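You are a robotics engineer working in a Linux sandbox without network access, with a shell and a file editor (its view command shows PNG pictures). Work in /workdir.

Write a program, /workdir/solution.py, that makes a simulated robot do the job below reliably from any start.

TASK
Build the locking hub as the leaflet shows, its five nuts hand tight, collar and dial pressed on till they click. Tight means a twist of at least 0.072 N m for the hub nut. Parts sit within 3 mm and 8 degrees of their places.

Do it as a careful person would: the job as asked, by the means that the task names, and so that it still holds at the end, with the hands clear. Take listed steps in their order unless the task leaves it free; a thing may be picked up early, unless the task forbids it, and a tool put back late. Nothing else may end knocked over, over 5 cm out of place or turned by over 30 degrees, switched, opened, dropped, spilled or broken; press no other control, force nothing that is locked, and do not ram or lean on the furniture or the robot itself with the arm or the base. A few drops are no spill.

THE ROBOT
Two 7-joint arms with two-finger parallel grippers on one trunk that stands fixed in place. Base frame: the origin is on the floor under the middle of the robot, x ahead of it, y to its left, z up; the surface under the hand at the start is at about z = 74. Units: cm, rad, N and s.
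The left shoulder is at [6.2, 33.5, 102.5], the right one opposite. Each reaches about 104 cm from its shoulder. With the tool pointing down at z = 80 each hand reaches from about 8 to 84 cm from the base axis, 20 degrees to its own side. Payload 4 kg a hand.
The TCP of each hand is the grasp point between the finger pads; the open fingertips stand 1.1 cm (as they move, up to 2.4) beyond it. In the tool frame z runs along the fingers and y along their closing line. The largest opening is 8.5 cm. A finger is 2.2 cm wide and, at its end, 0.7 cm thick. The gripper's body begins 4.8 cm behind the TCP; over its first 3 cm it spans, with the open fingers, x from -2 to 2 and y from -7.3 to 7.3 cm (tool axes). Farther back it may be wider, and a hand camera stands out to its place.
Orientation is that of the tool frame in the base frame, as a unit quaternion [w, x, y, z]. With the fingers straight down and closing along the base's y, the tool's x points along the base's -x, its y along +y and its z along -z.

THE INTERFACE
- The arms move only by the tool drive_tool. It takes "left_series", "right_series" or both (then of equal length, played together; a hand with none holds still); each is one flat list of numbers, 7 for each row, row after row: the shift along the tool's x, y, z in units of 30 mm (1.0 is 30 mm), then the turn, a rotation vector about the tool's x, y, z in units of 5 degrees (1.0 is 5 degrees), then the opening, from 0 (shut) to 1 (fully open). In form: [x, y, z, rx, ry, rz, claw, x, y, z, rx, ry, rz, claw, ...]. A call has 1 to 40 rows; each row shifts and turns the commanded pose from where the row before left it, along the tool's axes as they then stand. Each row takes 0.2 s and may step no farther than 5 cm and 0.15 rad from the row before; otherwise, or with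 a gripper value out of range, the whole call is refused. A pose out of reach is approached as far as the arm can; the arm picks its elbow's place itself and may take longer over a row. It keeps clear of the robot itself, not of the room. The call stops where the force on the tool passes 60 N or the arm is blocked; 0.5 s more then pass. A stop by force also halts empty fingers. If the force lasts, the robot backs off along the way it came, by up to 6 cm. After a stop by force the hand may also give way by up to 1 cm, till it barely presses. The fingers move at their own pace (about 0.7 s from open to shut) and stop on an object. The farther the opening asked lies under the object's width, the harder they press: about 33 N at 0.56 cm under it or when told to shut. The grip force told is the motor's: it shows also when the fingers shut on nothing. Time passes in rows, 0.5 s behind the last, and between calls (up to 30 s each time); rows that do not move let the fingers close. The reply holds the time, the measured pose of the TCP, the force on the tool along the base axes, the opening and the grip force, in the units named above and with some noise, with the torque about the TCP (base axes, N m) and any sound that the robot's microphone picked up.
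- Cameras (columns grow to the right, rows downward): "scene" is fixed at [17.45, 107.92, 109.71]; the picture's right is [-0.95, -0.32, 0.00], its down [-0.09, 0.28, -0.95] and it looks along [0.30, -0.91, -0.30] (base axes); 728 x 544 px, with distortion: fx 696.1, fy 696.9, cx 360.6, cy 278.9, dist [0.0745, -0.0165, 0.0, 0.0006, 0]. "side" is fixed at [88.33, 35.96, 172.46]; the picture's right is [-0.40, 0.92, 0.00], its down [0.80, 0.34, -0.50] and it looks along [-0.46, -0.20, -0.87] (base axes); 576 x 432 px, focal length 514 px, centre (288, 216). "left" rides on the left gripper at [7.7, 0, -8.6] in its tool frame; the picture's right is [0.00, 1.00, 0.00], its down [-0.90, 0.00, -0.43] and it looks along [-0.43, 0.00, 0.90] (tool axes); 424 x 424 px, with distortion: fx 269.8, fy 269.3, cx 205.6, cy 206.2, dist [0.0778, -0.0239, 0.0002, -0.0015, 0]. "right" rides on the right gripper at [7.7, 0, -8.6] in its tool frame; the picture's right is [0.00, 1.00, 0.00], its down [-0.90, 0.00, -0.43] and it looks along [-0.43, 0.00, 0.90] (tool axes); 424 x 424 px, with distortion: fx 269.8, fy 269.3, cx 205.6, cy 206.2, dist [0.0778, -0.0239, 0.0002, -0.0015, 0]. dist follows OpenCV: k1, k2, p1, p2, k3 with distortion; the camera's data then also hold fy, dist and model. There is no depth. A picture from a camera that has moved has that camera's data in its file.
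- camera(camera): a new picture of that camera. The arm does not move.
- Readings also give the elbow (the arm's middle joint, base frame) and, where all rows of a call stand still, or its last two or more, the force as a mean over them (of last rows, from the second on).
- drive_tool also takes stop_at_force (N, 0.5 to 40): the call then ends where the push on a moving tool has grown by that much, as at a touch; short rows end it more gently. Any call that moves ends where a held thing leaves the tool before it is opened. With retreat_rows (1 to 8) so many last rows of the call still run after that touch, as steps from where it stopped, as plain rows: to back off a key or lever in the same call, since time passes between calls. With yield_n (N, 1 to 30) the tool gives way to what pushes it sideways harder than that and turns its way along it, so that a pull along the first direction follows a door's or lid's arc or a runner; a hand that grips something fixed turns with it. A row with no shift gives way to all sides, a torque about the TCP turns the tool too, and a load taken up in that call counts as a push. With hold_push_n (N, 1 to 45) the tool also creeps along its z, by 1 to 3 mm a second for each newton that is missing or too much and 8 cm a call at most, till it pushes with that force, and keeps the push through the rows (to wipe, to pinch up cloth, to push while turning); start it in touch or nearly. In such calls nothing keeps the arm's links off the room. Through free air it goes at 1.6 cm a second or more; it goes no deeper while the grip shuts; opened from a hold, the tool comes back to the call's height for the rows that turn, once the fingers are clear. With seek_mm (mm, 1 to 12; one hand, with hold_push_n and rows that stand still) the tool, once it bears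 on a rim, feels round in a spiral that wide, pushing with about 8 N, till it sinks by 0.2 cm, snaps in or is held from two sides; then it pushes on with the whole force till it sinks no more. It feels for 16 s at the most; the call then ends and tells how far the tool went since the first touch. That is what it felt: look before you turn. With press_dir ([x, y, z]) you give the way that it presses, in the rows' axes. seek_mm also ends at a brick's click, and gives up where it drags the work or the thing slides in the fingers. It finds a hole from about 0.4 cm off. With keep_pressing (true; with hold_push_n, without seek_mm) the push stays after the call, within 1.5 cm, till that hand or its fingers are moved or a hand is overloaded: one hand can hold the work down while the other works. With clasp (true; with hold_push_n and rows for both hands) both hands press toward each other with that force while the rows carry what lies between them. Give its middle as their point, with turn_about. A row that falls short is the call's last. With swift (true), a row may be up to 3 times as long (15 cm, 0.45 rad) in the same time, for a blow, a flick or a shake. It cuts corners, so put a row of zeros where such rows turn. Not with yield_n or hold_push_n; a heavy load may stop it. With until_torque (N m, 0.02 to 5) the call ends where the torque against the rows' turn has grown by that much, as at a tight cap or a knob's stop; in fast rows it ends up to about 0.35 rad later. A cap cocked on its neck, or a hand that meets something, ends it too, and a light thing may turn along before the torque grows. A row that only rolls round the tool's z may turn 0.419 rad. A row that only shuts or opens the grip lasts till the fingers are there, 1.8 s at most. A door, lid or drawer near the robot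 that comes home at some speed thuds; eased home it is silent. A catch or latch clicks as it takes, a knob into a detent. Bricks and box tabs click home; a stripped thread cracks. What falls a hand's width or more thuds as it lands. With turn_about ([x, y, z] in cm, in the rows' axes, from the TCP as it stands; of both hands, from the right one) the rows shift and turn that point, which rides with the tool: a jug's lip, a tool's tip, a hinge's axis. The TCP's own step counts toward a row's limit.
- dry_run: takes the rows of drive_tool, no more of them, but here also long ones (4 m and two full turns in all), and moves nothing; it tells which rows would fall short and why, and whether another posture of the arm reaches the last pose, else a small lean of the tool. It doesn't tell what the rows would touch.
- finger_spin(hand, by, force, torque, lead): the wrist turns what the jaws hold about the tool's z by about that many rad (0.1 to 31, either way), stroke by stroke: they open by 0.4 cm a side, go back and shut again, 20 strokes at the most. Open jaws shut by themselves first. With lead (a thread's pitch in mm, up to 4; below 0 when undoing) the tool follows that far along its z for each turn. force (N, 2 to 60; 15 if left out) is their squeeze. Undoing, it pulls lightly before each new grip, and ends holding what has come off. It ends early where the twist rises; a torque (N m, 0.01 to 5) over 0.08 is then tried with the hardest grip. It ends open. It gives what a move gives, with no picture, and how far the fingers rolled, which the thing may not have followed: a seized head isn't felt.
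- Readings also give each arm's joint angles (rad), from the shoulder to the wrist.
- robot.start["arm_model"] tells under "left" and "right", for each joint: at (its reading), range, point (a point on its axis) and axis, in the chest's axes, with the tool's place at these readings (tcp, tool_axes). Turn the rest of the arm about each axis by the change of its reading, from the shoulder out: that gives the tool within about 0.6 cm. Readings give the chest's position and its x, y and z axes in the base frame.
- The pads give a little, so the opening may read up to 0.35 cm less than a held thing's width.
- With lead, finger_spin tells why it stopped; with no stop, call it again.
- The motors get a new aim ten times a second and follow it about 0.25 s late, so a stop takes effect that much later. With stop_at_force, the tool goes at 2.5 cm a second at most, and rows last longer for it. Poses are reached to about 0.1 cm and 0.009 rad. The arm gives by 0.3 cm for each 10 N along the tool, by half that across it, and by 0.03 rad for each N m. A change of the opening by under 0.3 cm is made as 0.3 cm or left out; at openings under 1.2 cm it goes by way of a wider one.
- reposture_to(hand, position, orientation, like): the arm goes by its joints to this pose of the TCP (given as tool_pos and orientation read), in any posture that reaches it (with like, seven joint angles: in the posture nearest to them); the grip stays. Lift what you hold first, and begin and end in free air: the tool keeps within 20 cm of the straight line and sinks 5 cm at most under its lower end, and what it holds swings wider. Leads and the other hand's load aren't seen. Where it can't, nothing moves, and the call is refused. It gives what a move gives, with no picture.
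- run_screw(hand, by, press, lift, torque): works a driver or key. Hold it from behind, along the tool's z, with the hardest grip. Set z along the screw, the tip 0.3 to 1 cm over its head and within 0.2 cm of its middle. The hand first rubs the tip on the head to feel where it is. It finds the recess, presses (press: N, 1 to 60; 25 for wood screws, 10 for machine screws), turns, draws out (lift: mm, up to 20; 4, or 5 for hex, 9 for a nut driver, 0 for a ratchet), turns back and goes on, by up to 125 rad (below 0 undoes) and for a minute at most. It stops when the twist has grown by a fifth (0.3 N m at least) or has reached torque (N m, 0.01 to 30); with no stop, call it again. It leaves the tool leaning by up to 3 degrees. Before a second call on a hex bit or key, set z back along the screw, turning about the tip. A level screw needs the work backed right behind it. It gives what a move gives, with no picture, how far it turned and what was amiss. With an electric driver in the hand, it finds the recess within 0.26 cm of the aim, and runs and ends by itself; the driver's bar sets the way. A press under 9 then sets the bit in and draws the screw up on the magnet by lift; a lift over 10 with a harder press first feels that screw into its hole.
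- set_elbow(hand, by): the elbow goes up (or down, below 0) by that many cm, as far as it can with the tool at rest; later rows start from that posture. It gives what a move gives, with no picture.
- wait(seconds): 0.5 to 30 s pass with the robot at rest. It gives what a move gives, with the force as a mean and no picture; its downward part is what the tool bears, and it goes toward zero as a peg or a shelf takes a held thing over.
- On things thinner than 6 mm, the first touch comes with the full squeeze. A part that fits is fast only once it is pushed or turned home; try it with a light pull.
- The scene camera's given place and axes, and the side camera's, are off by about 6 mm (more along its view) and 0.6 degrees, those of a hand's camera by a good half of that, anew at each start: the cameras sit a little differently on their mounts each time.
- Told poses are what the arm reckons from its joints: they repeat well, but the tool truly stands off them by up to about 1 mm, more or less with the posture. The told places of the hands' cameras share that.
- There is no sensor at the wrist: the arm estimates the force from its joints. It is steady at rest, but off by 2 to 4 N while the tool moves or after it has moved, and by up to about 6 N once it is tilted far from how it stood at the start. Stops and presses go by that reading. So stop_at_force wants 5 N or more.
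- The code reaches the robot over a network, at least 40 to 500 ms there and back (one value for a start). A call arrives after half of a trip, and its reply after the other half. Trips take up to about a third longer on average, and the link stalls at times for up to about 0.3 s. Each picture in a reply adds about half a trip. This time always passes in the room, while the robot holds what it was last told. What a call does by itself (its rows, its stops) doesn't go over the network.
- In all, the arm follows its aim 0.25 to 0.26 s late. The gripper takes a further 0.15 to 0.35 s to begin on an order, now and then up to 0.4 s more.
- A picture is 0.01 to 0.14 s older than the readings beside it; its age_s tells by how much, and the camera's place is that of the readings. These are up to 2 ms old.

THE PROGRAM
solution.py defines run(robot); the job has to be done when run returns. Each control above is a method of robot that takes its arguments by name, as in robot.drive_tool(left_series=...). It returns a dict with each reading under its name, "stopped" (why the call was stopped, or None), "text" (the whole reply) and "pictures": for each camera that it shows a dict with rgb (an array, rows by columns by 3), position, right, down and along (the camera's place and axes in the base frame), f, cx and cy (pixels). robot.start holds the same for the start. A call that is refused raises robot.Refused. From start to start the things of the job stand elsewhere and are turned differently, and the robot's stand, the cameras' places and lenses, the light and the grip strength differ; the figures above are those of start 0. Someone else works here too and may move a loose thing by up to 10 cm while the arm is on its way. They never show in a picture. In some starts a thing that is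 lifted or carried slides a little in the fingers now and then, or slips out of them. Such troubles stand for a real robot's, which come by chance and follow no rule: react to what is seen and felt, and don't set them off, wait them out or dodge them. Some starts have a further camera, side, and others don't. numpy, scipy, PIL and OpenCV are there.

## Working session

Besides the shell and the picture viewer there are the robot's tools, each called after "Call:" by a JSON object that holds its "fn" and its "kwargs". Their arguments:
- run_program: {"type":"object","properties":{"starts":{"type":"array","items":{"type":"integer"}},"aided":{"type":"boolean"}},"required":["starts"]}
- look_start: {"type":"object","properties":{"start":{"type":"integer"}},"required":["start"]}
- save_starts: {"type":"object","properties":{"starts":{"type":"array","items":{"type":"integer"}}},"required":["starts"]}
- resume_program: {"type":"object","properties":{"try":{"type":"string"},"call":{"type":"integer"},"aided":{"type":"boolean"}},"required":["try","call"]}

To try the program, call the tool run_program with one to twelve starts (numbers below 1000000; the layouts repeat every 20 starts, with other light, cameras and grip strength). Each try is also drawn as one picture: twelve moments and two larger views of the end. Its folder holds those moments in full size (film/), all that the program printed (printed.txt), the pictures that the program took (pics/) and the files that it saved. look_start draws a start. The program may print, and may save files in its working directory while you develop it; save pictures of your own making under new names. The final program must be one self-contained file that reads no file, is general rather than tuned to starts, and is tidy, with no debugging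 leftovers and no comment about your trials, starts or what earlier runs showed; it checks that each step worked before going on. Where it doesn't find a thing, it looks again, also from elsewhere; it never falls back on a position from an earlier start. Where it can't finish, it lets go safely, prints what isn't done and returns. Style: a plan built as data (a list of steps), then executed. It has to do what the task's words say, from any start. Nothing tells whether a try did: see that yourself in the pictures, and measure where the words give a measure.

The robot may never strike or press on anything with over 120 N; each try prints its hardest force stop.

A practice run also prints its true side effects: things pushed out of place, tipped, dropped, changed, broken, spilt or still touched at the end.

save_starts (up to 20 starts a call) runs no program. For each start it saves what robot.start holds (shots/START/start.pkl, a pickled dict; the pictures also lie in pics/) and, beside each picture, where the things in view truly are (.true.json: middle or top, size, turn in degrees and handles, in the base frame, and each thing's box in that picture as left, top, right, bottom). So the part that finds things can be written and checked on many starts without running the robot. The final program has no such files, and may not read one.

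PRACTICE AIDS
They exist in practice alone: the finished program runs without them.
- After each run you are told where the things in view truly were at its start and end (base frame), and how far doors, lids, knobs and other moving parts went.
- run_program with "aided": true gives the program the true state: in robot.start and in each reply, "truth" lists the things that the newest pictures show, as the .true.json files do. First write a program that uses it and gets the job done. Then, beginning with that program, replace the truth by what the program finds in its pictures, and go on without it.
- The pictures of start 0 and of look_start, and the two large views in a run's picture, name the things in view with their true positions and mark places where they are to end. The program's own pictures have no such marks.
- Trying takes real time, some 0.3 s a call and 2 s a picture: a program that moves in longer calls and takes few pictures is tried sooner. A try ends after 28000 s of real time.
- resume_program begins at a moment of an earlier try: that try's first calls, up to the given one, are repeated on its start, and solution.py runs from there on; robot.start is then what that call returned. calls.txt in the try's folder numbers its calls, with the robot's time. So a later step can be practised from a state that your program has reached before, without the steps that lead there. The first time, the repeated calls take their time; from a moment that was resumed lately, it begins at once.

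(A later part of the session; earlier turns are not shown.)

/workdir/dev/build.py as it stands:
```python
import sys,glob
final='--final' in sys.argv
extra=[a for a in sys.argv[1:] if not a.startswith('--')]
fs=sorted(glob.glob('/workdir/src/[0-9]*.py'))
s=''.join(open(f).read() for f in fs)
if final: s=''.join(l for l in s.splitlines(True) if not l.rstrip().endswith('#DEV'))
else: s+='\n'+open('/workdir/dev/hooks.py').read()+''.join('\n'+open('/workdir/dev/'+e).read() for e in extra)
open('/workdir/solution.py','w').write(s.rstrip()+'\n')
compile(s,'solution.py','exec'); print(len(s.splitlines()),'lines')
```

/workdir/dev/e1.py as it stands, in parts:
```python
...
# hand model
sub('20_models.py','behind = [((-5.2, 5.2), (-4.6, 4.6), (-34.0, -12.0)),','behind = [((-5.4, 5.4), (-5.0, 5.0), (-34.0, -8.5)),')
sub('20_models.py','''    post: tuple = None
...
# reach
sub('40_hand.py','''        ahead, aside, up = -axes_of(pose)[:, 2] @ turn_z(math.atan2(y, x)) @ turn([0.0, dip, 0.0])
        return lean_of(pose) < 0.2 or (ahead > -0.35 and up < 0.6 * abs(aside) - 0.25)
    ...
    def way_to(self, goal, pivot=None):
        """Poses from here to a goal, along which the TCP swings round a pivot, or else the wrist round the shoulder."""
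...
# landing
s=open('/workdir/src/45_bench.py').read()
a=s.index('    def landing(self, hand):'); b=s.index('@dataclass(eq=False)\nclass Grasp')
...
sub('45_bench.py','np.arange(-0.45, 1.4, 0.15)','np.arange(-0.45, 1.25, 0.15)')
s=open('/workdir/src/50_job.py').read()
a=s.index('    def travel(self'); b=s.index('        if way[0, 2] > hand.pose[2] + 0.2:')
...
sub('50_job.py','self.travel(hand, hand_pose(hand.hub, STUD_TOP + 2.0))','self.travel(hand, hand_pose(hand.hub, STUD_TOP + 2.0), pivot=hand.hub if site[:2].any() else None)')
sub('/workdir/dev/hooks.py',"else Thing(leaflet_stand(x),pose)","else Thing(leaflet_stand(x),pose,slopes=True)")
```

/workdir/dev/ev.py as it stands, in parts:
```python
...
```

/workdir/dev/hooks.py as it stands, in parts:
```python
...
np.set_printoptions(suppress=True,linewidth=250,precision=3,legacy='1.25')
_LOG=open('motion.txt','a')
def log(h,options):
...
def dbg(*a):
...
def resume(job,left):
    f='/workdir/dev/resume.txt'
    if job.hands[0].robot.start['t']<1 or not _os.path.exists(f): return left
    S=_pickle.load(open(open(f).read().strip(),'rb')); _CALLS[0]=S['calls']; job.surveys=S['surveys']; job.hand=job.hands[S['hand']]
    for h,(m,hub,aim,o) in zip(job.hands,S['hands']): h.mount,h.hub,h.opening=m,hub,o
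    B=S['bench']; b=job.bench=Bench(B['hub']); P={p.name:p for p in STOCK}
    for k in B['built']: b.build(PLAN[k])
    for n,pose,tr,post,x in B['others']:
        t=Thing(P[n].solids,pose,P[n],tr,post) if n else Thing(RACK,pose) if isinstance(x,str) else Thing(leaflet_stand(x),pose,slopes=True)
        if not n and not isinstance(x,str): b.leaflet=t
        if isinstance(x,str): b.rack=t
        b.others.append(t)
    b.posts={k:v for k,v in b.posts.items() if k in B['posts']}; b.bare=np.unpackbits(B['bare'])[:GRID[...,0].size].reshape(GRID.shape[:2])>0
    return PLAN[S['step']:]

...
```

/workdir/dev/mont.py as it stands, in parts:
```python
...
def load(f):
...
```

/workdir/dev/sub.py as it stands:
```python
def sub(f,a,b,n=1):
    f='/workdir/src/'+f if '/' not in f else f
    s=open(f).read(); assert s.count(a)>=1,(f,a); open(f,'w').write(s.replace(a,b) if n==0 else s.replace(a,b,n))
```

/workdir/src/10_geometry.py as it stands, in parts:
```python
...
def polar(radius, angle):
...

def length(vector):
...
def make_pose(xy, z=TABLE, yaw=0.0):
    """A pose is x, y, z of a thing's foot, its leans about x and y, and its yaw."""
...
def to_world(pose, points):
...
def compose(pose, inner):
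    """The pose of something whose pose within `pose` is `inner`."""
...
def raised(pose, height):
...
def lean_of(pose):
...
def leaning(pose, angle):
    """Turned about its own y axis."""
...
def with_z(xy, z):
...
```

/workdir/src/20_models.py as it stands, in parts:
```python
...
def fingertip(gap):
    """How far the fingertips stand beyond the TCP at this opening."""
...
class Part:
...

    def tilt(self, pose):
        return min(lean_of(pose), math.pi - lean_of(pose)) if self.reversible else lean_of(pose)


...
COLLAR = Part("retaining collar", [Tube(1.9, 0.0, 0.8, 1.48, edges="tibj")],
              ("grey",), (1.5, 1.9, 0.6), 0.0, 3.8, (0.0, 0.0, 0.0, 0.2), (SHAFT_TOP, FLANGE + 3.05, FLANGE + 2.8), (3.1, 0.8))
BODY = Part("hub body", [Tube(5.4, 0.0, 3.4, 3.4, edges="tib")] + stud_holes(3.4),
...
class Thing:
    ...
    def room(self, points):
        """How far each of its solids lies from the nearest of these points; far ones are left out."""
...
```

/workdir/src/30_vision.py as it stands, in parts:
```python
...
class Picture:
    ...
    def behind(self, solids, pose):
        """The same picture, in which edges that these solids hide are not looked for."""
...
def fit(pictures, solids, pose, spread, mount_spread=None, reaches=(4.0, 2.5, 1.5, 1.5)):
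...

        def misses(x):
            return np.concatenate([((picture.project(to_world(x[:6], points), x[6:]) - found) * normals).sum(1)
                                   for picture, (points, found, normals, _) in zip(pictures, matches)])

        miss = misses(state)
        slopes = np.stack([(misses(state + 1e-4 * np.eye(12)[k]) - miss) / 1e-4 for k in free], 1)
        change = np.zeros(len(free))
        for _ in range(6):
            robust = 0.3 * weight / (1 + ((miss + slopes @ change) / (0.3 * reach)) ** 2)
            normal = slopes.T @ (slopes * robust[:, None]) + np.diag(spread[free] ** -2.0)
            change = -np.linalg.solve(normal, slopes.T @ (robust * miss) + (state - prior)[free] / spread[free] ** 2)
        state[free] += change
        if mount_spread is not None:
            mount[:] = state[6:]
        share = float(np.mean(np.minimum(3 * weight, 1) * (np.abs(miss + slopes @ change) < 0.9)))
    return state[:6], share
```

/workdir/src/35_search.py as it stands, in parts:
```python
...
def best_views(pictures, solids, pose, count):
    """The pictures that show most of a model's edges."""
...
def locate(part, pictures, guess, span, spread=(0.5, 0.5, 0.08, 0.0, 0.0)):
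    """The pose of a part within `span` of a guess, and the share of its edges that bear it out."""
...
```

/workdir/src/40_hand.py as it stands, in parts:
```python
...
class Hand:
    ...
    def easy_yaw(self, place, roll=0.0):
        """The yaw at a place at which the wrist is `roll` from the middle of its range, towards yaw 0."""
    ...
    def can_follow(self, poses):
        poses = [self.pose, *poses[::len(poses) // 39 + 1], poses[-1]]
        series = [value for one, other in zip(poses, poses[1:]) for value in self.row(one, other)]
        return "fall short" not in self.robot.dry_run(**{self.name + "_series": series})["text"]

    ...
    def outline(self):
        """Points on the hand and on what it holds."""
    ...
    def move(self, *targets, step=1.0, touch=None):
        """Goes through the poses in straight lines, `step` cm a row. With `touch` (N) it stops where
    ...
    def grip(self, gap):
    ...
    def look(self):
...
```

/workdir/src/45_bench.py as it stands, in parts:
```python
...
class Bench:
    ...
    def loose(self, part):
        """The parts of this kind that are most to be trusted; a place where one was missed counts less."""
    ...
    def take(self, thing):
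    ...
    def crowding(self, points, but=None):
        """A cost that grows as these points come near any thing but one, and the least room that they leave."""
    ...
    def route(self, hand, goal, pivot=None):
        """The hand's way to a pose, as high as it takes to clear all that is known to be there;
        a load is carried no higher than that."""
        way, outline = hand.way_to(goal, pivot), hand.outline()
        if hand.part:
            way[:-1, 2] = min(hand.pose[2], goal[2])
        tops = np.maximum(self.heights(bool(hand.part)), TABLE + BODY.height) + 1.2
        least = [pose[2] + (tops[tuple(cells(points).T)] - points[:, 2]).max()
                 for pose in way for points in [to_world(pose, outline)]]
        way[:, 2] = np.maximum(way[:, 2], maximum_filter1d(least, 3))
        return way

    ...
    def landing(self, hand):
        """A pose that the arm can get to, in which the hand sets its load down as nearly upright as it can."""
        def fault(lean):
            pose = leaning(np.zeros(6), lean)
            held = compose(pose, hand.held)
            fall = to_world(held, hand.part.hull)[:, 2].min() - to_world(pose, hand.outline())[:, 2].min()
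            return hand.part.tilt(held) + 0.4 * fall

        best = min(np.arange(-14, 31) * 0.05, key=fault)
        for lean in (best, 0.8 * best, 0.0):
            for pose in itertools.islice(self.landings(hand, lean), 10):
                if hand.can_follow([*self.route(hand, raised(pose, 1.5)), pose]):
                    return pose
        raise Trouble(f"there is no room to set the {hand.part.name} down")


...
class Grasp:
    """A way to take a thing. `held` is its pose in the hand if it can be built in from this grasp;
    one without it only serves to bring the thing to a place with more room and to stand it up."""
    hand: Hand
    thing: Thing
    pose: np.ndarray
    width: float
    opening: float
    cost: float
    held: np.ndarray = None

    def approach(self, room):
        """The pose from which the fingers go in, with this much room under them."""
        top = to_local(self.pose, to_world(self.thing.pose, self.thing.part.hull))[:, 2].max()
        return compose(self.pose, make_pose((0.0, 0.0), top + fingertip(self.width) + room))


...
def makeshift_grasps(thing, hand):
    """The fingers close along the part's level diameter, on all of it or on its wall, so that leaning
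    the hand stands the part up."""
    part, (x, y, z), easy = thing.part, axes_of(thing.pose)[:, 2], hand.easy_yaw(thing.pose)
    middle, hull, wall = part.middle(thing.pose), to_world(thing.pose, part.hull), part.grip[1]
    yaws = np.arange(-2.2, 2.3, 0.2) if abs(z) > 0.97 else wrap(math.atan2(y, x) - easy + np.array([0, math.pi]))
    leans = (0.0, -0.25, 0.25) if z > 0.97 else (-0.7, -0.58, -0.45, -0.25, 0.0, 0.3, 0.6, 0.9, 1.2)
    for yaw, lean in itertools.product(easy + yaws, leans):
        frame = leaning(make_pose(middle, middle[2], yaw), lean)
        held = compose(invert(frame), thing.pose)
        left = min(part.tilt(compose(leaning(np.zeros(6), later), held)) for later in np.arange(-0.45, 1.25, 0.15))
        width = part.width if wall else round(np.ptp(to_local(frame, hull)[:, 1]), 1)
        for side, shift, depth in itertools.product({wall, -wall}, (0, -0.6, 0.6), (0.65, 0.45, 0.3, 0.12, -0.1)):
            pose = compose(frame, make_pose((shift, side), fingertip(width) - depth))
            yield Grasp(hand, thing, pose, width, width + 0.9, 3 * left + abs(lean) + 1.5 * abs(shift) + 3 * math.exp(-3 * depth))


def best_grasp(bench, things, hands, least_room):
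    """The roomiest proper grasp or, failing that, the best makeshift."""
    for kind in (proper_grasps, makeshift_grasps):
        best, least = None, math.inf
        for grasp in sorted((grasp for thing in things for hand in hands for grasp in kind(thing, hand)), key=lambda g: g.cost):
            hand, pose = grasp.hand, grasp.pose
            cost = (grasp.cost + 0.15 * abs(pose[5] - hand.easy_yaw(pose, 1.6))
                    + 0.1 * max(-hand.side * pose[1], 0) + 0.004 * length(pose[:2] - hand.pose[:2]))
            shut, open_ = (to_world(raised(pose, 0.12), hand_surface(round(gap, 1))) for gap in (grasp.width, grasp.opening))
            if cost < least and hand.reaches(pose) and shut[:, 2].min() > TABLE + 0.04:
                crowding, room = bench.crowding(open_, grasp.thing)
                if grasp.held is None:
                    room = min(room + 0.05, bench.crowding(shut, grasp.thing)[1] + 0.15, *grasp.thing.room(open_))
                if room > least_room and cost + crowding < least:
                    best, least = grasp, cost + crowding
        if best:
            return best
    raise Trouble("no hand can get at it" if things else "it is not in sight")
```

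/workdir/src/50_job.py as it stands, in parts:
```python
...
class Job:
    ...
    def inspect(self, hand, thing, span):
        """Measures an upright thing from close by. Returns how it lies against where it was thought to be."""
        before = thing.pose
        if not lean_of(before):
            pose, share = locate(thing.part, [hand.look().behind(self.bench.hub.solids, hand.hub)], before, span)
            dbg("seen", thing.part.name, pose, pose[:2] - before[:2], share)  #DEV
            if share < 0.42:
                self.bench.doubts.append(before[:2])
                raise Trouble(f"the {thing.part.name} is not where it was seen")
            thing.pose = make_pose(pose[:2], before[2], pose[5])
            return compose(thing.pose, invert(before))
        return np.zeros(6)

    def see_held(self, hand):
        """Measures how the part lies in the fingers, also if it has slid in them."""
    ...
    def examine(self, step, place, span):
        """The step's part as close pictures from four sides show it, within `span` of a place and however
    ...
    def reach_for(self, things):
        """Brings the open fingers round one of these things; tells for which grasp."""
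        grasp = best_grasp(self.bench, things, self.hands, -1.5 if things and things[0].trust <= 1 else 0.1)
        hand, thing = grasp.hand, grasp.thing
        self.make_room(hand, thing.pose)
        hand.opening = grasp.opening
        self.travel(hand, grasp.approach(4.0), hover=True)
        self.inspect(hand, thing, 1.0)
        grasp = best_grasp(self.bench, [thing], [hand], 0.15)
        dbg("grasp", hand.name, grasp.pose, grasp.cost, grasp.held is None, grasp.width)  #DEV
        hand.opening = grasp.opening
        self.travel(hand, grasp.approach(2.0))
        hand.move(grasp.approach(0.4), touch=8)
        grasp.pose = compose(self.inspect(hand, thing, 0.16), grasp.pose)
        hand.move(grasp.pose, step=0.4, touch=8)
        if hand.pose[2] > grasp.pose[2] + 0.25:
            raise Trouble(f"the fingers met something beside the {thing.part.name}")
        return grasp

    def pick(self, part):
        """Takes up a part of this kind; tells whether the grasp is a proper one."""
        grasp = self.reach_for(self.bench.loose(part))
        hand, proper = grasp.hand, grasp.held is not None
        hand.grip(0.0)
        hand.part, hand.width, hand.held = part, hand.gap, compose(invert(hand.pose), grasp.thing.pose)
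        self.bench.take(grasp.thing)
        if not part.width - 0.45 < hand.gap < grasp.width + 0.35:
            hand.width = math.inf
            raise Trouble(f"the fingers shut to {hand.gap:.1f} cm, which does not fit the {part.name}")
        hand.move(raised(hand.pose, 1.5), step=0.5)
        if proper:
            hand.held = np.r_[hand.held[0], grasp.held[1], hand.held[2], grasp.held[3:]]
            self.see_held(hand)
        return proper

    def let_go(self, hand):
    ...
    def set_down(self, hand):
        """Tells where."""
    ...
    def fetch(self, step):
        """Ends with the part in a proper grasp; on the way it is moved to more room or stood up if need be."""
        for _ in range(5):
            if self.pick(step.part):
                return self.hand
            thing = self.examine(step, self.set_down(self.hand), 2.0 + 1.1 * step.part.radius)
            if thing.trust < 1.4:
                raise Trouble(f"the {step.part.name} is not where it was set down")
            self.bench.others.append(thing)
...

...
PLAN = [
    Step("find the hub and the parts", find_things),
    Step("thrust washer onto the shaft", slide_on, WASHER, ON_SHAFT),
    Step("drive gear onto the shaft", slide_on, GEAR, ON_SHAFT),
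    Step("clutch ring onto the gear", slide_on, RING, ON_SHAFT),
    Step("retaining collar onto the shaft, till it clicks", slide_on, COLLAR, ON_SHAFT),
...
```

```bash
cd /workdir && python dev/ev.py 023_start99 023_start100 023_start101 | cut -c1-150 | awk '!/span (11|2\.0 )/ || /sh 0\.[4-9]/' | grep -v 'span 2.0 '
```

```text
== 023_start100
[25] DROP flip drive gear 
   [25] g left [60.90 11.37 76.67 0.58 -0.00 1.56] 5.09 5.6 
   [29] span 5.08 [60.26 54.63 75.23] 179 sh 0.80 None 
   [29] g left [60.55 53.84 76.61 0.65 0.23 1.91] 4.80 5.6 
   [33] span 5.08 [61.05 54.79 75.2] 0 sh 0.78 ([61.0, 54.8, 75.2], 0) 
 T c200 retaining collar: no click was heard 
   [61] span 13.0 [47.41 10.99 82.4] 0 sh 0.40 ([47.5, 11.0, 82.6], 0) 
[73] DROP flip hub cover 
   [73] g left [36.84 50.28 76.40 0.61 0.32 2.06] 6.10 3.45 
   [83] span 6.88 [68.37 46.94 74.6] 0 sh 0.74 ([68.4, 47.0, 74.6], 0) 
[98] DROP stud spacer 13 17 [3.06 4.18 14.67] 
   [108] span 2.34 [57.69 4.89 74.25] 0 sh 0.76 ([57.7, 4.9, 74.2], 180) 
[123] DROP stud spacer 5 14 [-4.72 -11.14 14.8] 
   [133] span 2.34 [39.20 -1.96 74.45] 0 sh 0.56 ([39.2, -1.9, 74.4], 172) 
[148] DROP flip hub nut 
   [148] g right [37.74 -2.58 76.56 -0.49 -0.49 -0.78] 6.10 1.6 
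   [152] span 2.88 [63.25 -25.43 74.74] 93 sh 0.63 ([63.3, -25.5, 74.8], 91) 
   [152] g right [63.18 -25.92 76.68 0.24 -0.03 -4.85] 1.55 1.6 
 T c560 nut onto: the fingers shut to 0.0 cm, which does not fit the hub nut 
   [162] span 2.3 [63.75 -33.26 74.84] 99 sh 0.55 ([63.8, -33.3, 74.8], 91) 
   [162] g right [63.67 -34.12 76.64 0.44 -0.04 -4.80] 1.45 1.6 
   [166] span 2.88 [64.23 -42.30 74.65] 0 sh 0.74 ([64.3, -42.3, 74.6], 0) 
[181] DROP hub nut 6 27 [3.61 -23.72 7.62] 
   [191] span 2.3 [69.16 13.22 77.75] 102 sh 0.32 ([51.9, 11.0, 84.9], 0) 
   [195] span 13.0 [43.96 11.04 84.74] 77 sh 0.43 ([43.9, 13.6, 84.9], 0) 
   [203] span 11.0 [51.41 -16.32 76.25] 0 sh 0.72 ([51.5, -16.2, 76.4], 0) 
   [220] g right [36.90 16.67 76.57 0.01 -0.24 0.06] 2.52 1.6 
   [225] span 2.88 [32.06 9.94 74.65] 0 sh 0.76 ([32.1, 10.0, 74.6], 0) 
[228] DROP hub nut 4 21 [-10.76 -2.26 15.08] 
   [238] span 2.3 [34.70 8.77 74.76] 96 sh 0.70 ([34.7, 8.8, 74.7], 98) 
   [238] g right [34.33 9.09 76.7 -0.16 -0.19 -0.70] 1.68 1.6 
   [242] span 2.88 [64.13 -24.52 74.65] 0 sh 0.73 ([64.2, -24.5, 74.6], 0) 
[251] DROP hub dial 22 26 [-0.30 -1.84 16.53] 
   [261] span 4.07 [48.24 -3.40 76.05] 117 sh 0.56 None 
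   [261] g right [47.77 -3.38 77.90 -0. 0. -3.18] 3.28 5.1 
   [265] span 4.82 [63.08 -43.71 75.52] 0 sh 0.76 None 
== 023_start101
[25] DROP flip drive gear 
   [25] g left [27.15 22.18 76.57 0.61 -0.32 1.08] 4.85 5.6 
   [29] span 5.08 [63.06 46.88 75.12] 178 sh 0.62 None 
   [29] g left [63.23 46.06 76.50 0.68 0.14 1.77] 4.76 5.6 
   [33] span 5.08 [61.81 47.23 75.2] 0 sh 0.61 ([61.8, 47.2, 75.2], 0) 
[59] DROP flip hub cover 
   [59] g left [39.78 48.18 76.41 0.64 0.27 1.97] 6.10 3.45 
 T c248 hub cover: the hub cover is not where it was set down 
   [73] span 6.88 [65.02 14.02 74.65] 178 sh 0.59 ([65.0, 14.0, 74.6], 180) 
   [73] g left [61.43 14.83 76.46 0.23 -0.08 1.22] 6.00 3.45 
   [77] span 7.91 [63.32 37.55 74.6] 180 sh 0.81 ([63.4, 37.5, 74.6], 180) 
   [77] g left [59.70 36.65 76.41 0.69 0.02 1.61] 6.10 3.45 
 T c319 hub cover: the hub cover is not where it was set down 
   [91] span 6.88 [70.08 33.09 74.6] 180 sh 0.72 ([70.1, 33.1, 74.6], 180) 
   [91] g left [66.40 32.47 76.41 0.7 -0.02 1.53] 6.10 3.45 
   [101] span 6.88 [70.14 32.84 74.63] 180 sh 0.72 ([70.1, 32.8, 74.6], 180) 
   [101] g left [66.47 32.53 76.44 0.25 -0.01 1.53] 6.10 3.45 
 T c401 hub cover: the hub cover is not where it was set down 
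   [115] span 6.88 [62.94 18.10 74.6] 0 sh 0.70 ([62.9, 18.1, 74.6], 0) 
[130] DROP stud spacer 5 16 [12.04 -3.02 14.69] 
   [140] span 2.34 [58.32 2.58 74.25] 0 sh 0.59 ([58.3, 2.6, 74.2], 180) 
[149] DROP stud spacer 7 22 [-8.55 -13.73 11.89] 
   [159] span 2.34 [38.62 -4.53 74.36] 0 sh 0.52 None 
[179] DROP flip hub nut 
   [179] g right [37.23 -5.67 76.58 -0.18 -0.17 -0.82] 6.10 1.6 
   [183] span 2.88 [64.06 -42.21 74.77] 94 sh 0.54 None 
   [183] g right [63.86 -42.66 76.70 0.22 -0.10 -5.12] 1.57 1.6 
   [187] span 2.88 [63.79 -42.04 74.65] 0 sh 0.67 None 
   [212] span 2.3 [33.45 1.74 74.76] 104 sh 0.63 ([33.4, 1.7, 74.7], 99) 
   [212] g left [33.28 1.29 76.59 0.54 -0.20 1.21] 2.00 1.6 
   [216] span 2.88 [63.99 25.94 74.65] 0 sh 0.62 ([64.0, 25.9, 74.6], 0) 
   [229] g left [49.01 0.24 76.57 0.24 -0.01 1.49] 2.52 1.6 
   [234] span 2.88 [41.95 -6.09 74.65] 0 sh 0.73 ([42.0, -6.1, 74.6], 0) 
[237] DROP hub nut 4 11 [-5.10 -6.49 15.12] 
   [247] span 2.3 [43.95 -17.28 74.75] 95 sh 0.66 ([43.9, -17.3, 74.7], 98) 
   [247] g right [44.08 -16.81 76.68 -0.24 0.06 -1.84] 1.62 1.6 
   [251] span 2.88 [63.80 -42.54 74.65] 0 sh 0.68 ([63.9, -42.5, 74.6], 0) 
[260] DROP hub dial 8 24 [0.74 -19.12 8.5] 
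   [270] span 4.07 [41.36 -9.36 75.46] 134 sh 0.58 None 
   [270] g left [40.92 -9.68 76.91 0.41 -0.56 0.63] 2.45 5.1 
   [274] span 4.82 [63.67 26.47 75.52] 0 sh 0.76 None 
== 023_start99
[25] DROP flip drive gear 
   [25] g left [34.72 15.63 76.57 0.39 -0.57 0.60] 4.85 5.6 
   [29] span 5.08 [63.13 46.72 75.23] 180 sh 0.82 None 
   [29] g left [63.30 45.89 76.60 0.68 0.13 1.77] 4.86 5.6 
   [33] span 5.08 [63.77 44.70 75.2] 0 sh 0.78 ([63.7, 44.7, 75.2], 0) 
[59] DROP flip hub cover 
   [59] g left [42.89 31.13 76.40 0.69 -0.05 1.49] 6.10 3.45 
 T c246 hub cover: the hub cover is not where it was set down 
   [73] span 6.88 [66.47 30.98 74.61] 2 sh 0.79 ([66.5, 31.0, 74.6], 0) 
   [73] g left [62.83 31.24 76.28 -0. 0. 1.5] 0.51 3.45 
   [77] span 7.91 [51.98 36.07 74.60] 2 sh 0.82 ([52.0, 36.1, 74.6], 0) 
   [77] g left [48.33 35.97 76.27 -0. 0. 1.59] 0.53 3.45 
   [81] span 7.91 [47.96 36.07 74.6] 0 sh 0.85 ([47.9, 36.0, 74.6], 0) 
[90] DROP stud spacer 4 13 [5.49 -9.45 14.72] 
   [100] span 2.34 [48.82 -11.92 74.25] 0 sh 0.72 ([48.9, -11.9, 74.2], 0) 
[115] DROP stud spacer 0 20 [-9.61 -20.92 7.23] 
   [129] span 11.0 [34.39 -22.98 75.85] 0 sh 0.73 ([34.6, -23.0, 76.0], 0) 
   [134] g right [34.54 -23.07 77.99 -0. 0. -1.18] 1.22 1.7 
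   [139] span 2.92 [42.00 -39.91 74.25] 0 sh 0.76 ([42.1, -39.9, 74.2], 0) 
[148] DROP stud spacer 3 13 [-1.79 -12.89 12.88] 
   [162] span 11.0 [42.35 -14.67 75.85] 0 sh 0.79 ([42.5, -14.7, 76.0], 0) 
   [167] g right [42.40 -14.82 77.99 -0. 0. -2.06] 1.22 1.7 
   [172] span 2.92 [56.14 -13.83 74.25] 0 sh 0.80 ([56.2, -13.8, 74.2], 0) 
[181] DROP stud spacer 2 13 [2.40 -15.71 10.47] 
   [195] span 11.0 [44.84 -17.30 75.85] 0 sh 0.85 ([44.9, -17.4, 76.0], 0) 
   [200] g right [44.90 -17.44 77.99 -0. 0. -0.54] 1.22 1.7 
   [205] span 2.92 [55.96 -13.98 74.25] 0 sh 0.76 ([56.0, -14.0, 74.2], 0) 
[213] DROP flip hub nut 
   [213] g right [26.47 -13.88 76.56 -0.50 -0.48 -0.80] 6.10 1.6 
   [217] span 2.88 [62.97 -48.07 74.65] 0 sh 0.85 ([63.0, -48.1, 74.6], 0) 
[226] DROP hub nut 0 20 [12.93 -3.11 12.45] 
   [236] span 2.3 [56.15 -4.25 74.67] 98 sh 0.71 ([56.2, -4.3, 74.7], 98) 
   [236] g left [55.87 -4.66 76.60 0.20 -0.13 0.98] 1.80 1.6 
   [240] span 2.88 [64.02 40.45 74.65] 0 sh 0.79 ([64.0, 40.5, 74.6], 0) 
   [265] g right [28.43 -43.63 76.38 -0.08 0.23 -2.77] 0.82 5.1 
   [270] span 4.82 [35.94 -52.02 75.52] 0 sh 0.75 None 
[273] DROP hub dial 2 40 [-2.16 -48.20 8.16] 
   [283] span 4.07 [38.67 -49.22 75.52] 0 sh 0.73 None 
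```

```bash
cd /workdir && for d in runs/01[5-9]* runs/02[0-3]*; do echo -n "${d##*/} "; grep '] press ' $d/motion.txt | python -c "
import sys,re
for l in sys.stdin:
    m=re.search(r'press (\d+) \[(.*?)\] *(.*)',l); v=[float(x) for x in m[2].split()]
    print('%s:%.2f,%.2f,%.2f%s'%(m[1],v[0],v[1],v[2],'*' if 'snap' in m[3] else ''),end='  ')
"; echo; done | awk 'NF>1'; python - <<'EOF'
import glob,json
S=set()
for f in sorted(glob.glob('/workdir/runs/0*/motion.txt')):
    for l in open(f):
        if '] hub left' in l:
            v=l.split('[')[2].split(']')[0].split(); S.add((int(f.split('start')[1].split('/')[0])%20,round(float(v[0])),round(float(v[1])))); break
print(sorted(S))
EOF
```

```text
015_start62 24:0.09,0.01,-0.12*  24:-0.04,0.04,-0.28*  
015_start64 24:0.06,-0.26,-0.20*  
015_start65 24:0.28,-0.09,-0.21*  24:-0.00,0.16,0.04*  
015_start66 24:-0.00,-0.07,-0.12*  24:0.01,-0.09,-0.08*  
015_start68 24:0.03,-0.02,-0.11*  24:-0.21,0.07,-0.10*  
016_start69 25:0.07,0.04,0.07*  25:0.01,-0.01,-0.01*  
016_start70 25:0.05,-0.01,0.02*  25:0.06,0.12,-0.06*  
016_start71 25:0.16,-0.08,-0.01*  
016_start72 25:0.06,0.01,-0.79  40:0.04,-0.06,-0.77  40:0.03,-0.04,-0.75  25:0.17,-0.03,-0.78  40:0.08,0.04,-0.79  40:-0.01,-0.01,-0.76  25:0.10,0.00,-0.78  40:-0.00,0.00,-0.76  40:-0.01,-0.02,-0.77  
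016_start73 25:0.07,-0.03,-0.15*  25:-0.02,0.08,0.01*  
016_start74 25:0.07,0.01,-0.03*  25:0.06,0.00,0.02*  
016_start75 25:0.14,-0.08,0.04*  
016_start76 25:0.07,0.01,0.03*  
016_start77 25:0.19,0.06,0.00*  25:0.01,0.07,0.09*  
016_start78 25:0.18,-0.02,-0.02*  
016_start79 25:0.00,0.06,-0.73  40:0.00,0.00,-0.74  40:-0.01,0.00,-0.74  25:0.07,-0.03,-0.79  40:-0.04,-0.03,-0.75  40:-0.01,0.04,-0.75  25:0.00,0.03,-0.73  40:-0.04,0.00,-0.75  40:-0.02,-0.02,-0.77  
016_start80 25:0.10,-0.01,0.03*  
019_start84 25:0.12,-0.02,0.00*  25:0.04,0.05,-0.01*  
019_start85 25:-0.01,-0.00,0.03*  25:0.02,0.03,-0.04*  
019_start86 25:0.07,0.01,0.05*  25:-0.03,0.10,-0.01*  
019_start87 25:0.02,-0.03,0.02*  25:0.04,0.05,0.06*  
019_start88 25:0.02,0.05,0.03*  25:0.06,0.05,0.03*  
019_start89 25:0.05,-0.05,0.15  40:-0.03,0.03,0.03*  25:0.07,-0.00,-0.00*  
020_start90 25:0.09,-0.01,0.11*  
021_start100 25:0.18,0.01,0.04*  
021_start101 25:0.02,0.07,0.03*  
021_start96 25:0.01,0.01,0.01*  
021_start97 25:0.31,-0.13,0.13  40:0.12,-0.02,0.03*  25:0.06,0.05,0.01*  
021_start99 25:0.06,-0.05,0.07*  
023_start100 25:0.11,-0.10,0.16  40:0.30,-0.12,0.13  40:0.33,-0.11,0.10  25:0.04,-0.03,0.16  40:-0.00,-0.01,0.01*  25:-0.00,0.07,-0.06*  
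023_start101 25:0.08,-0.05,-0.02*  25:0.02,-0.00,-0.00*  
023_start96 25:0.37,-0.07,0.15  40:-0.02,-0.10,0.03*  
023_start97 25:0.13,-0.02,0.05*  
023_start98 25:0.00,0.04,0.00*  
023_start99 25:-0.03,0.01,0.02*  25:0.00,-0.01,-0.04*  
[(0, 47, 11), (0, 48, 11), (1, 47, 11), (2, 43, 11), (3, 48, -4), (4, 57, 11), (4, 58, 11), (5, 47, 6), (6, 47, 1), (6, 48, 1), (7, 52, 1), (7, 53, 1), (8, 47, 11), (8, 48, 11), (9, 42, 1), (9, 43, 1), (10, 42, 11), (11, 42, 1), (11, 43, 1), (12, 53, 1), (13, 52, 6), (14, 47, 11), (14, 48, 11), (15, 47, 6), (15, 48, 6), (16, 52, 11), (17, 47, 6), (17, 48, 6), (18, 52, 11), (18, 53, 11), (19, 42, 1), (19, 43, 1)]
```

```bash
cd /workdir && for r in 023_start100 023_start96 021_start97 019_start89 023_start97 023_start99; do echo $r; grep -B1 '] press ' runs/$r/motion.txt | grep -v '^--' | head -10 | python -c "
import sys,re,math
for l in sys.stdin:
    m=re.search(r't[\d.]+ (\w) pose \[(.*?)\] err \[(.*?)\] gap ([\d.]+) F (\[.*?\]) ([\d.]+) .*force.: (\d+).*row (\d+)',l)
    if m:
        p=[float(x) for x in m[2].split()]; e=[float(x) for x in m[3].split()]; c,s=math.cos(p[5]),math.sin(p[5])
        print('  ',m[1],'z %.2f'%p[2],'along x %.2f y %.2f'%(c*e[0]+s*e[1],-s*e[0]+c*e[1]),'gap',m[4],'F',m[5],'lim',m[7],'row',m[8],'snap' if 'snap' in l else '')
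"; done
```

```text
023_start100
   l z 85.32 along x -0.06 y -0.13 gap 2.72 F [-0.7, 0.4, 2.2] lim 25 row 11 
   l z 85.29 along x -0.01 y -0.32 gap 2.72 F [-0.6, -0.1, 5.4] lim 40 row 15 
   l z 85.26 along x 0.00 y -0.34 gap 2.8 F [1.3, -1.4, 3.6] lim 40 row 8 
   l z 85.32 along x -0.01 y -0.04 gap 2.72 F [0.3, -1.0, 2.1] lim 25 row 10 
   l z 85.17 along x -0.01 y 0.00 gap 3.2 F [0.2, -0.2, 2.9] lim 40 row 15 snap
023_start96
   l z 85.31 along x 0.05 y -0.37 gap 2.75 F [1.4, 1.1, 1.4] lim 25 row 11 
   l z 85.19 along x -0.10 y -0.01 gap 2.75 F [-1.2, 0.6, 2.2] lim 40 row 16 snap
021_start97
   l z 85.29 along x -0.03 y -0.34 gap 2.84 F [3.5, -2.1, 1.1] lim 25 row 12 
   l z 85.19 along x 0.02 y -0.12 gap 2.81 F [2.3, -1.5, 1.4] lim 40 row 15 snap
   r z 86.65 along x -0.05 y 0.06 gap 1.84 F [-0.5, -0.4, 1.2] lim 25 row 12 snap
019_start89
   l z 85.31 along x -0.03 y -0.06 gap 3.08 F [-1.0, 0.3, 4.1] lim 25 row 10 
   l z 85.19 along x 0.02 y 0.04 gap 2.81 F [-1.7, 1.1, 4.4] lim 40 row 15 snap
   r z 86.64 along x 0.00 y 0.07 gap 1.84 F [0.0, -1.9, 1.3] lim 25 row 12 snap
023_start97
   l z 85.21 along x 0.02 y -0.13 gap 2.81 F [1.6, -1.3, 0.0] lim 25 row 11 snap
023_start99
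   l z 85.18 along x -0.00 y 0.03 gap 2.99 F [1.9, 1.4, -1.0] lim 25 row 11 snap
   r z 86.60 along x 0.01 y 0.00 gap 1.79 F [0.6, -0.2, 1.3] lim 25 row 11 snap
```

```bash
cd /workdir && cp -r src src_bak4 && cd dev && cat > e2.py <<'EOF'
from sub import sub
sub('20_models.py','''    def tilt(self, pose):
        return min(lean_of(pose), math.pi - lean_of(pose)) if self.reversible else lean_of(pose)
''','''    def unrest(self, pose):
        """How bad it is to let go of it in this pose. One that is held by its wall would topple onto the
        finger in its bore, so if it cannot be laid flat it had best stand on its edge."""
        tilt = min(lean_of(pose), math.pi - lean_of(pose)) if self.reversible else lean_of(pose)
        return min(2 * tilt, 0.6 + 2 * abs(tilt - math.pi / 2)) if self.grip[1] else tilt
''')
sub('45_bench.py','part.tilt(','part.unrest(',0)
sub('45_bench.py','best = min(np.arange(-14, 31) * 0.05, key=fault)','best = min(np.arange(-28, 61) * 0.025, key=fault)')
sub('45_bench.py','np.arange(-0.45, 1.25, 0.15)','np.arange(-0.45, 1.25, 0.1)')
sub('45_bench.py','''        way, outline = hand.way_to(goal, pivot), hand.outline()
''','''        way, outline = hand.way_to(goal, pivot), hand.outline()
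        if not all(map(hand.reaches, way)):
            way = hand.way_to(goal)
''')
sub('45_bench.py','''    one without it only serves to bring the thing to a place with more room and to stand it up."""''',
'''    one without it only serves to bring the thing to a place with more room and to stand it up.
    One with a `draw` is no grasp at all: the shut fingertips press on the thing and draw it by that much."""''')
sub('45_bench.py','''    held: np.ndarray = None

''','''    held: np.ndarray = None
    draw: np.ndarray = None

''')
sub('45_bench.py','''def best_grasp(bench, things, hands, least_room):
    """The roomiest proper grasp or, failing that, the best makeshift."""
    for kind in (proper_grasps, makeshift_grasps):''','''def draws(bench, thing, hand):
    """The edge of the fingertips bears on the part's top, to draw it to where it has most room."""
    hull = to_world(raised(thing.pose, 0.2), thing.part.hull)

    def hindrance(draw):
        costs, rooms = zip(*(bench.crowding(hull + share * draw, thing) for share in (0.1, 0.25, 0.5, 1.0)))
        return sum(costs) - 50 * min(*rooms, 0.0) - length(thing.pose[:2] + draw[:2] - bench.hub.pose[:2])

    draw = min(with_z(polar(3.5, np.arange(24) * math.pi / 12), 0.0), key=hindrance)
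    top = hull[hull[:, 2] > hull[:, 2].max() - 0.1]
    spot = top[(top - top.mean(0)) @ draw > -0.5].mean(0)
    for yaw, lean, side in itertools.product(np.arange(-2.2, 2.3, 0.2), (-0.5, -0.3, -0.12, 0.12, 0.3, 0.5), (0, -0.5, 0.5)):
        frame = leaning(make_pose(spot, spot[2], hand.easy_yaw(spot) + yaw), lean)
        pose = compose(frame, make_pose((-math.copysign(1.1, lean), side), fingertip(0.0)))
        yield Grasp(hand, thing, pose, 0.0, 0.0, abs(lean) + 2 * abs(side), draw=draw)


def best_grasp(bench, things, hands, least_room):
    """The roomiest proper grasp or, failing that, the best makeshift."""
    for kind in (proper_grasps, makeshift_grasps, functools.partial(draws, bench)):''')
sub('45_bench.py','''                crowding, room = bench.crowding(open_, grasp.thing)
''','''                crowding, room = bench.crowding(open_ if grasp.draw is None else np.r_[open_, open_ + grasp.draw], grasp.thing)
''')
sub('50_job.py','''        before = thing.pose
        if not lean_of(before):
            pose, share = locate(thing.part, [hand.look().behind(self.bench.hub.solids, hand.hub)], before, span)
''','''        before, pictures = thing.pose, [] if lean_of(thing.pose) else [hand.look().behind(self.bench.hub.solids, hand.hub)]
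        if best_views(pictures, thing.solids, before, 1):
            pose, share = locate(thing.part, pictures, before, span)
''')
sub('50_job.py','''"""Measures an upright thing from close by. Returns how it lies against where it was thought to be."""''',
'''"""Measures an upright thing from close by, unless the hub hides it. Returns how it lies against where it was thought to be."""''')
sub('50_job.py','-1.5 if things and things[0].trust <= 1 else 0.1)','-1.5 if things and things[0].trust <= 1 else 0.15)')
sub('50_job.py',"dbg(\"grasp\", hand.name, grasp.pose, grasp.cost, grasp.held is None, grasp.width)","dbg(\"grasp\", hand.name, grasp.pose, grasp.cost, grasp.held is None, grasp.width, '' if grasp.draw is None else grasp.draw)")
sub('50_job.py','''    def pick(self, part):
        """Takes up a part of this kind; tells whether the grasp is a proper one."""
        grasp = self.reach_for(self.bench.loose(part))
        hand, proper = grasp.hand, grasp.held is not None
        hand.grip(0.0)
''','''    def pick(self, grasp):
        hand, part = grasp.hand, grasp.thing.part
        hand.grip(0.0)
''')
sub('50_job.py','''        if proper:
            hand.held = np.r_[hand.held[0], grasp.held[1], hand.held[2], grasp.held[3:]]
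            self.see_held(hand)
        return proper
''','''        if grasp.held is not None:
            hand.held = np.r_[hand.held[0], grasp.held[1], hand.held[2], grasp.held[3:]]
            self.see_held(hand)

    def draw_out(self, grasp):
        """Draws a part that has no room for the fingers out of its corner; tells about where to."""
        hand = grasp.hand
        self.bench.take(grasp.thing)
        hand.move(raised(hand.pose, -1.0), step=0.1, touch=6)
        hand.move(raised(hand.pose, -0.12), step=0.1)
        hand.move(hand.pose + np.r_[grasp.draw, 0, 0, 0], step=0.3, touch=15)
        hand.move(raised(hand.pose, 1.5))
        return grasp.thing.pose[:3] + grasp.draw
''')
sub('50_job.py','''        for _ in range(5):
            if self.pick(step.part):
                return self.hand
            thing = self.examine(step, self.set_down(self.hand), 2.0 + 1.1 * step.part.radius)
''','''        for _ in range(6):
            grasp = self.reach_for(self.bench.loose(step.part))
            if grasp.draw is None:
                self.pick(grasp)
                if grasp.held is not None:
                    return grasp.hand
                thing = self.examine(step, self.set_down(grasp.hand), 2.0 + 1.1 * step.part.radius)
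            else:
                thing = self.examine(step, self.draw_out(grasp), 4.0 + step.part.radius)
''')
sub('20_models.py','FLANGE + 2.8), (3.1, 0.8))','FLANGE + 2.8), (3.3, 0.8))')
EOF
python e2.py && cd .. && ls runs/023_start96/state* runs/023_start98/state* | tr '\n' ' '; grep -n '^## ' runs/023_start96/motion.txt runs/023_start98/motion.txt | cut -c1-120 | tail -32; tail -5 runs/023_start96/calls.txt
```

```text
runs/023_start96/state0000.pkl runs/023_start96/state0040.pkl runs/023_start96/state0090.pkl runs/023_start96/state0112.pkl runs/023_start96/state0154.pkl runs/023_start96/state0177.pkl runs/023_start96/state0200.pkl runs/023_start96/state0233.pkl runs/023_start96/state0267.pkl runs/023_start96/state0290.pkl runs/023_start96/state0369.pkl runs/023_start96/state0424.pkl runs/023_start96/state0462.pkl runs/023_start96/state0485.pkl runs/023_start96/state0530.pkl runs/023_start96/state0566.pkl runs/023_start96/state0600.pkl runs/023_start96/state0635.pkl runs/023_start98/state0000.pkl runs/023_start98/state0041.pkl runs/023_start98/state0063.pkl runs/023_start98/state0128.pkl runs/023_start98/state0174.pkl runs/023_start98/state0198.pkl runs/023_start98/state0227.pkl runs/023_start98/state0248.pkl runs/023_start98/state0302.pkl runs/023_start98/state0348.pkl runs/023_start98/state0394.pkl runs/023_start98/state0439.pkl runs/023_start98/state0462.pkl runs/023_start98/state0503.pkl runs/023_start98/state0526.pkl runs/023_start98/state0571.pkl runs/023_start98/state0603.pkl runs/023_start98/state0635.pkl runs/023_start98/state0668.pkl runs/023_start96/motion.txt:910:## call 603 t 1354.7 spacer onto stud 2 TROUBLE no hand can get at it
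runs/023_start96/motion.txt:956:## call 635 t 1436.6 spacer onto stud 2 
runs/023_start96/motion.txt:961:## call 638 t 1465.0 spacer onto stud 2 TROUBLE no hand can get at it
runs/023_start98/motion.txt:1:## call 0 t 0.0 find the hub and the parts 
runs/023_start98/motion.txt:63:## call 41 t 80.0 thrust washer onto the shaft 
runs/023_start98/motion.txt:99:## call 63 t 115.9 drive gear onto the shaft 
runs/023_start98/motion.txt:145:## call 100 t 199.9 drive gear onto the shaft TROUBLE the fingers shut to 0.0 cm, which 
runs/023_start98/motion.txt:192:## call 128 t 262.1 drive gear onto the shaft 
runs/023_start98/motion.txt:255:## call 174 t 368.6 clutch ring onto the gear 
runs/023_start98/motion.txt:293:## call 198 t 403.0 retaining collar onto the shaft, till it clicks 
runs/023_start98/motion.txt:337:## call 227 t 440.9 hub body over the studs 
runs/023_start98/motion.txt:372:## call 248 t 471.5 hub cover over the studs 
runs/023_start98/motion.txt:410:## call 278 t 532.7 hub cover over the studs TROUBLE the hub cover is not where it was s
runs/023_start98/motion.txt:448:## call 302 t 589.5 hub cover over the studs 
runs/023_start98/motion.txt:474:## call 324 t 659.1 hub cover over the studs TROUBLE the hub cover is not where it was s
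runs/023_start98/motion.txt:512:## call 348 t 722.4 hub cover over the studs 
runs/023_start98/motion.txt:538:## call 370 t 792.9 hub cover over the studs TROUBLE the hub cover is not where it was s
runs/023_start98/motion.txt:576:## call 394 t 850.3 hub cover over the studs 
runs/023_start98/motion.txt:638:## call 439 t 950.5 spacer onto stud 1 
runs/023_start98/motion.txt:678:## call 462 t 984.0 spacer onto stud 2 
runs/023_start98/motion.txt:697:## call 473 t 999.7 spacer onto stud 2 TROUBLE the right hand fell short
runs/023_start98/motion.txt:742:## call 503 t 1067.0 spacer onto stud 2 
runs/023_start98/motion.txt:781:## call 526 t 1104.3 spacer onto stud 3 
runs/023_start98/motion.txt:801:## call 538 t 1119.2 spacer onto stud 3 TROUBLE the stud spacer has left the fingers
runs/023_start98/motion.txt:848:## call 571 t 1195.3 spacer onto stud 3 
runs/023_start98/motion.txt:849:## call 571 t 1195.3 spacer onto stud 3 TROUBLE no hand can get at it
runs/023_start98/motion.txt:895:## call 603 t 1276.0 spacer onto stud 3 
runs/023_start98/motion.txt:896:## call 603 t 1276.0 spacer onto stud 3 TROUBLE no hand can get at it
runs/023_start98/motion.txt:942:## call 635 t 1359.7 spacer onto stud 3 
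runs/023_start98/motion.txt:943:## call 635 t 1359.7 spacer onto stud 3 TROUBLE no hand can get at it
runs/023_start98/motion.txt:990:## call 668 t 1452.6 spacer onto stud 3 
runs/023_start98/motion.txt:991:## call 668 t 1452.6 spacer onto stud 3 TROUBLE no hand can get at it
639 1460.4 s drive_tool
640 1465.0 s drive_tool
641 1465.1 s camera
642 1475.4 s drive_tool
643 1479.4 s drive_tool
```

```bash
cd /workdir && grep -c dry runs/023_start96/calls.txt runs/023_start98/calls.txt; grep '^## call 530\|^## call 566' runs/023_start96/motion.txt; sed -n '530,536p' runs/023_start96/calls.txt; sed -n '572,582p' runs/023_start98/calls.txt; cd dev; python - <<'EOF'
from sub import sub
sub('40_hand.py','''        return "fall short" not in self.robot''','''        _CALLS[0] += 1  #DEV
        return "fall short" not in self.robot''')
EOF
cat > t_draw.py <<'EOF'
from load import *
import time
exec(open('/workdir/dev/hooks.py').read().replace("open('motion.txt','a')","sys.stdout"))
class R: 
    start=pickle.load(open(sorted(glob.glob('/workdir/shots/*/start.pkl'))[0],'rb'))
    start['t']=5
for f in sys.argv[1:]:
    open('/workdir/dev/resume.txt','w').write('/workdir/runs/'+f+'.pkl')
    job=Job(R); left=resume(job,list(PLAN)); os.remove('/workdir/dev/resume.txt')
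    th=job.bench.loose(left[0].part); t0=time.time()
    g=best_grasp(job.bench,th,job.hands,0.15)
    print(g.hand.name,g.thing.pose-np.r_[job.bench.hub.pose[:3],0,0,0],g.pose,g.cost,g.draw,time.time()-t0)
EOF
python t_draw.py 023_start96/state0530 023_start98/state0571 021_start100/state0437
```

```text
runs/023_start96/calls.txt:3
runs/023_start98/calls.txt:7
## call 530 t 1102.8 spacer onto stud 2 
## call 566 t 1220.9 spacer onto stud 2 
530 1099.6 s drive_tool
531 1099.7 s camera
532 1102.8 s drive_tool
533 1102.9 s camera
534 1128.1 s drive_tool
535 1132.2 s drive_tool
536 1132.2 s camera
572 1185.9 s camera
573 1189.0 s drive_tool
574 1189.0 s camera
575 1192.1 s drive_tool
576 1192.2 s camera
577 1195.3 s drive_tool
578 1195.3 s camera
579 1205.9 s drive_tool
580 1210.7 s drive_tool
581 1213.7 s drive_tool
582 1213.8 s camera
left [ 6.441  2.554  2.24  -0.     0.    -0.   ] [59.911 13.333 79.603 -0.353  0.354  0.783] 1.5 [3.5 0.  0. ] 23.016466856002808
left [-7.08  -5.835  1.768 -1.298 -0.865  3.73 ] [44.639  4.867 79.342 -0.079  0.09   0.718] 0.12 [-3.5  0.   0. ] 4.344956159591675
left [ 1.282  0.056  9.1   -0.     0.    -0.001] [48.532 10.81  86.45  -0.191 -0.231  2.451] 0.3 [-3.5  0.   0. ] 17.81065583229065
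```

```bash
cd /workdir && cat > dev/x5.py <<'EOF'
_resume=resume
def resume(job,left): return _resume(job,left)[:1]
EOF
echo /workdir/runs/023_start96/state0530.pkl > dev/resume.txt; python dev/build.py x5.py
```

```text
1711 lines
```

Call:
{"fn": "resume_program", "kwargs": {"try": "023_start96", "call": 533, "aided": true}}

```text
start 96: the program ran to its end; ended at 1553 s after 157 calls; force stops 0; side effects: none; picture: runs/024_start96/film.png
truly, at the start (base frame, cm): thrust washer middle [66.0, -13.2, 77.2], turned -73.0 degrees; drive gear middle [39.3, 5.8, 75.2], turned -86.0 degrees; clutch ring middle [45.3, 29.8, 74.7], turned 35.0 degrees; hub body middle [60.5, 26.0, 75.7], turned 11.0 degrees; hub cover middle [42.0, 44.1, 74.6], turned -16.0 degrees; stud spacer middle [57.5, -6.0, 77.2], turned -73.0 degrees; stud spacer middle [59.0, -10.8, 77.2], turned -73.0 degrees; stud spacer middle [60.5, -15.6, 77.2], turned -73.0 degrees; stud spacer middle [63.1, -3.0, 77.2], turned -73.0 degrees; stud spacer middle [64.4, -7.2, 77.2], turned -73.0 degrees; retaining collar middle [40.7, 15.3, 74.4], turned 150.0 degrees; hub nut middle [41.1, -33.3, 74.6], turned 53.0 degrees; hub nut middle [40.8, -21.3, 74.6], turned 21.0 degrees; hub nut middle [50.7, -3.4, 74.6], turned 77.0 degrees; hub nut middle [36.9, 27.3, 74.6], turned -134.0 degrees; hub nut middle [32.0, 21.1, 74.6], turned 179.0 degrees
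truly, at the end (base frame, cm): thrust washer middle [52.5, 11.0, 79.4], turned -58.0 degrees; drive gear middle [52.5, 11.0, 80.8], turned -61.0 degrees; clutch ring middle [52.5, 10.9, 81.3], turned 27.0 degrees; hub body middle [52.6, 11.0, 80.9], turned -18.0 degrees; hub cover middle [52.4, 11.0, 83.2], turned -90.0 degrees; stud spacer middle [53.8, 15.2, 84.0], turned -39.0 degrees; stud spacer middle [56.9, 11.0, 84.0], turned -74.0 degrees; stud spacer middle [60.5, -15.6, 77.2], turned -73.0 degrees; stud spacer middle [63.1, -3.0, 77.2], turned -73.0 degrees; stud spacer middle [64.4, -7.2, 77.2], turned -73.0 degrees; retaining collar middle [52.5, 11.0, 82.4], turned 27.0 degrees; hub nut middle [41.1, -33.3, 74.6], turned 53.0 degrees; hub nut middle [40.8, -21.3, 74.6], turned 21.0 degrees; hub nut middle [50.7, -3.4, 74.6], turned 77.0 degrees; hub nut middle [36.9, 27.3, 74.6], turned -134.0 degrees; hub nut middle [32.0, 21.1, 74.6], turned 179.0 degrees
spacer onto stud 2: the fingers shut to 0.0 cm, which does not fit the stud spacer
The hub is built.
```

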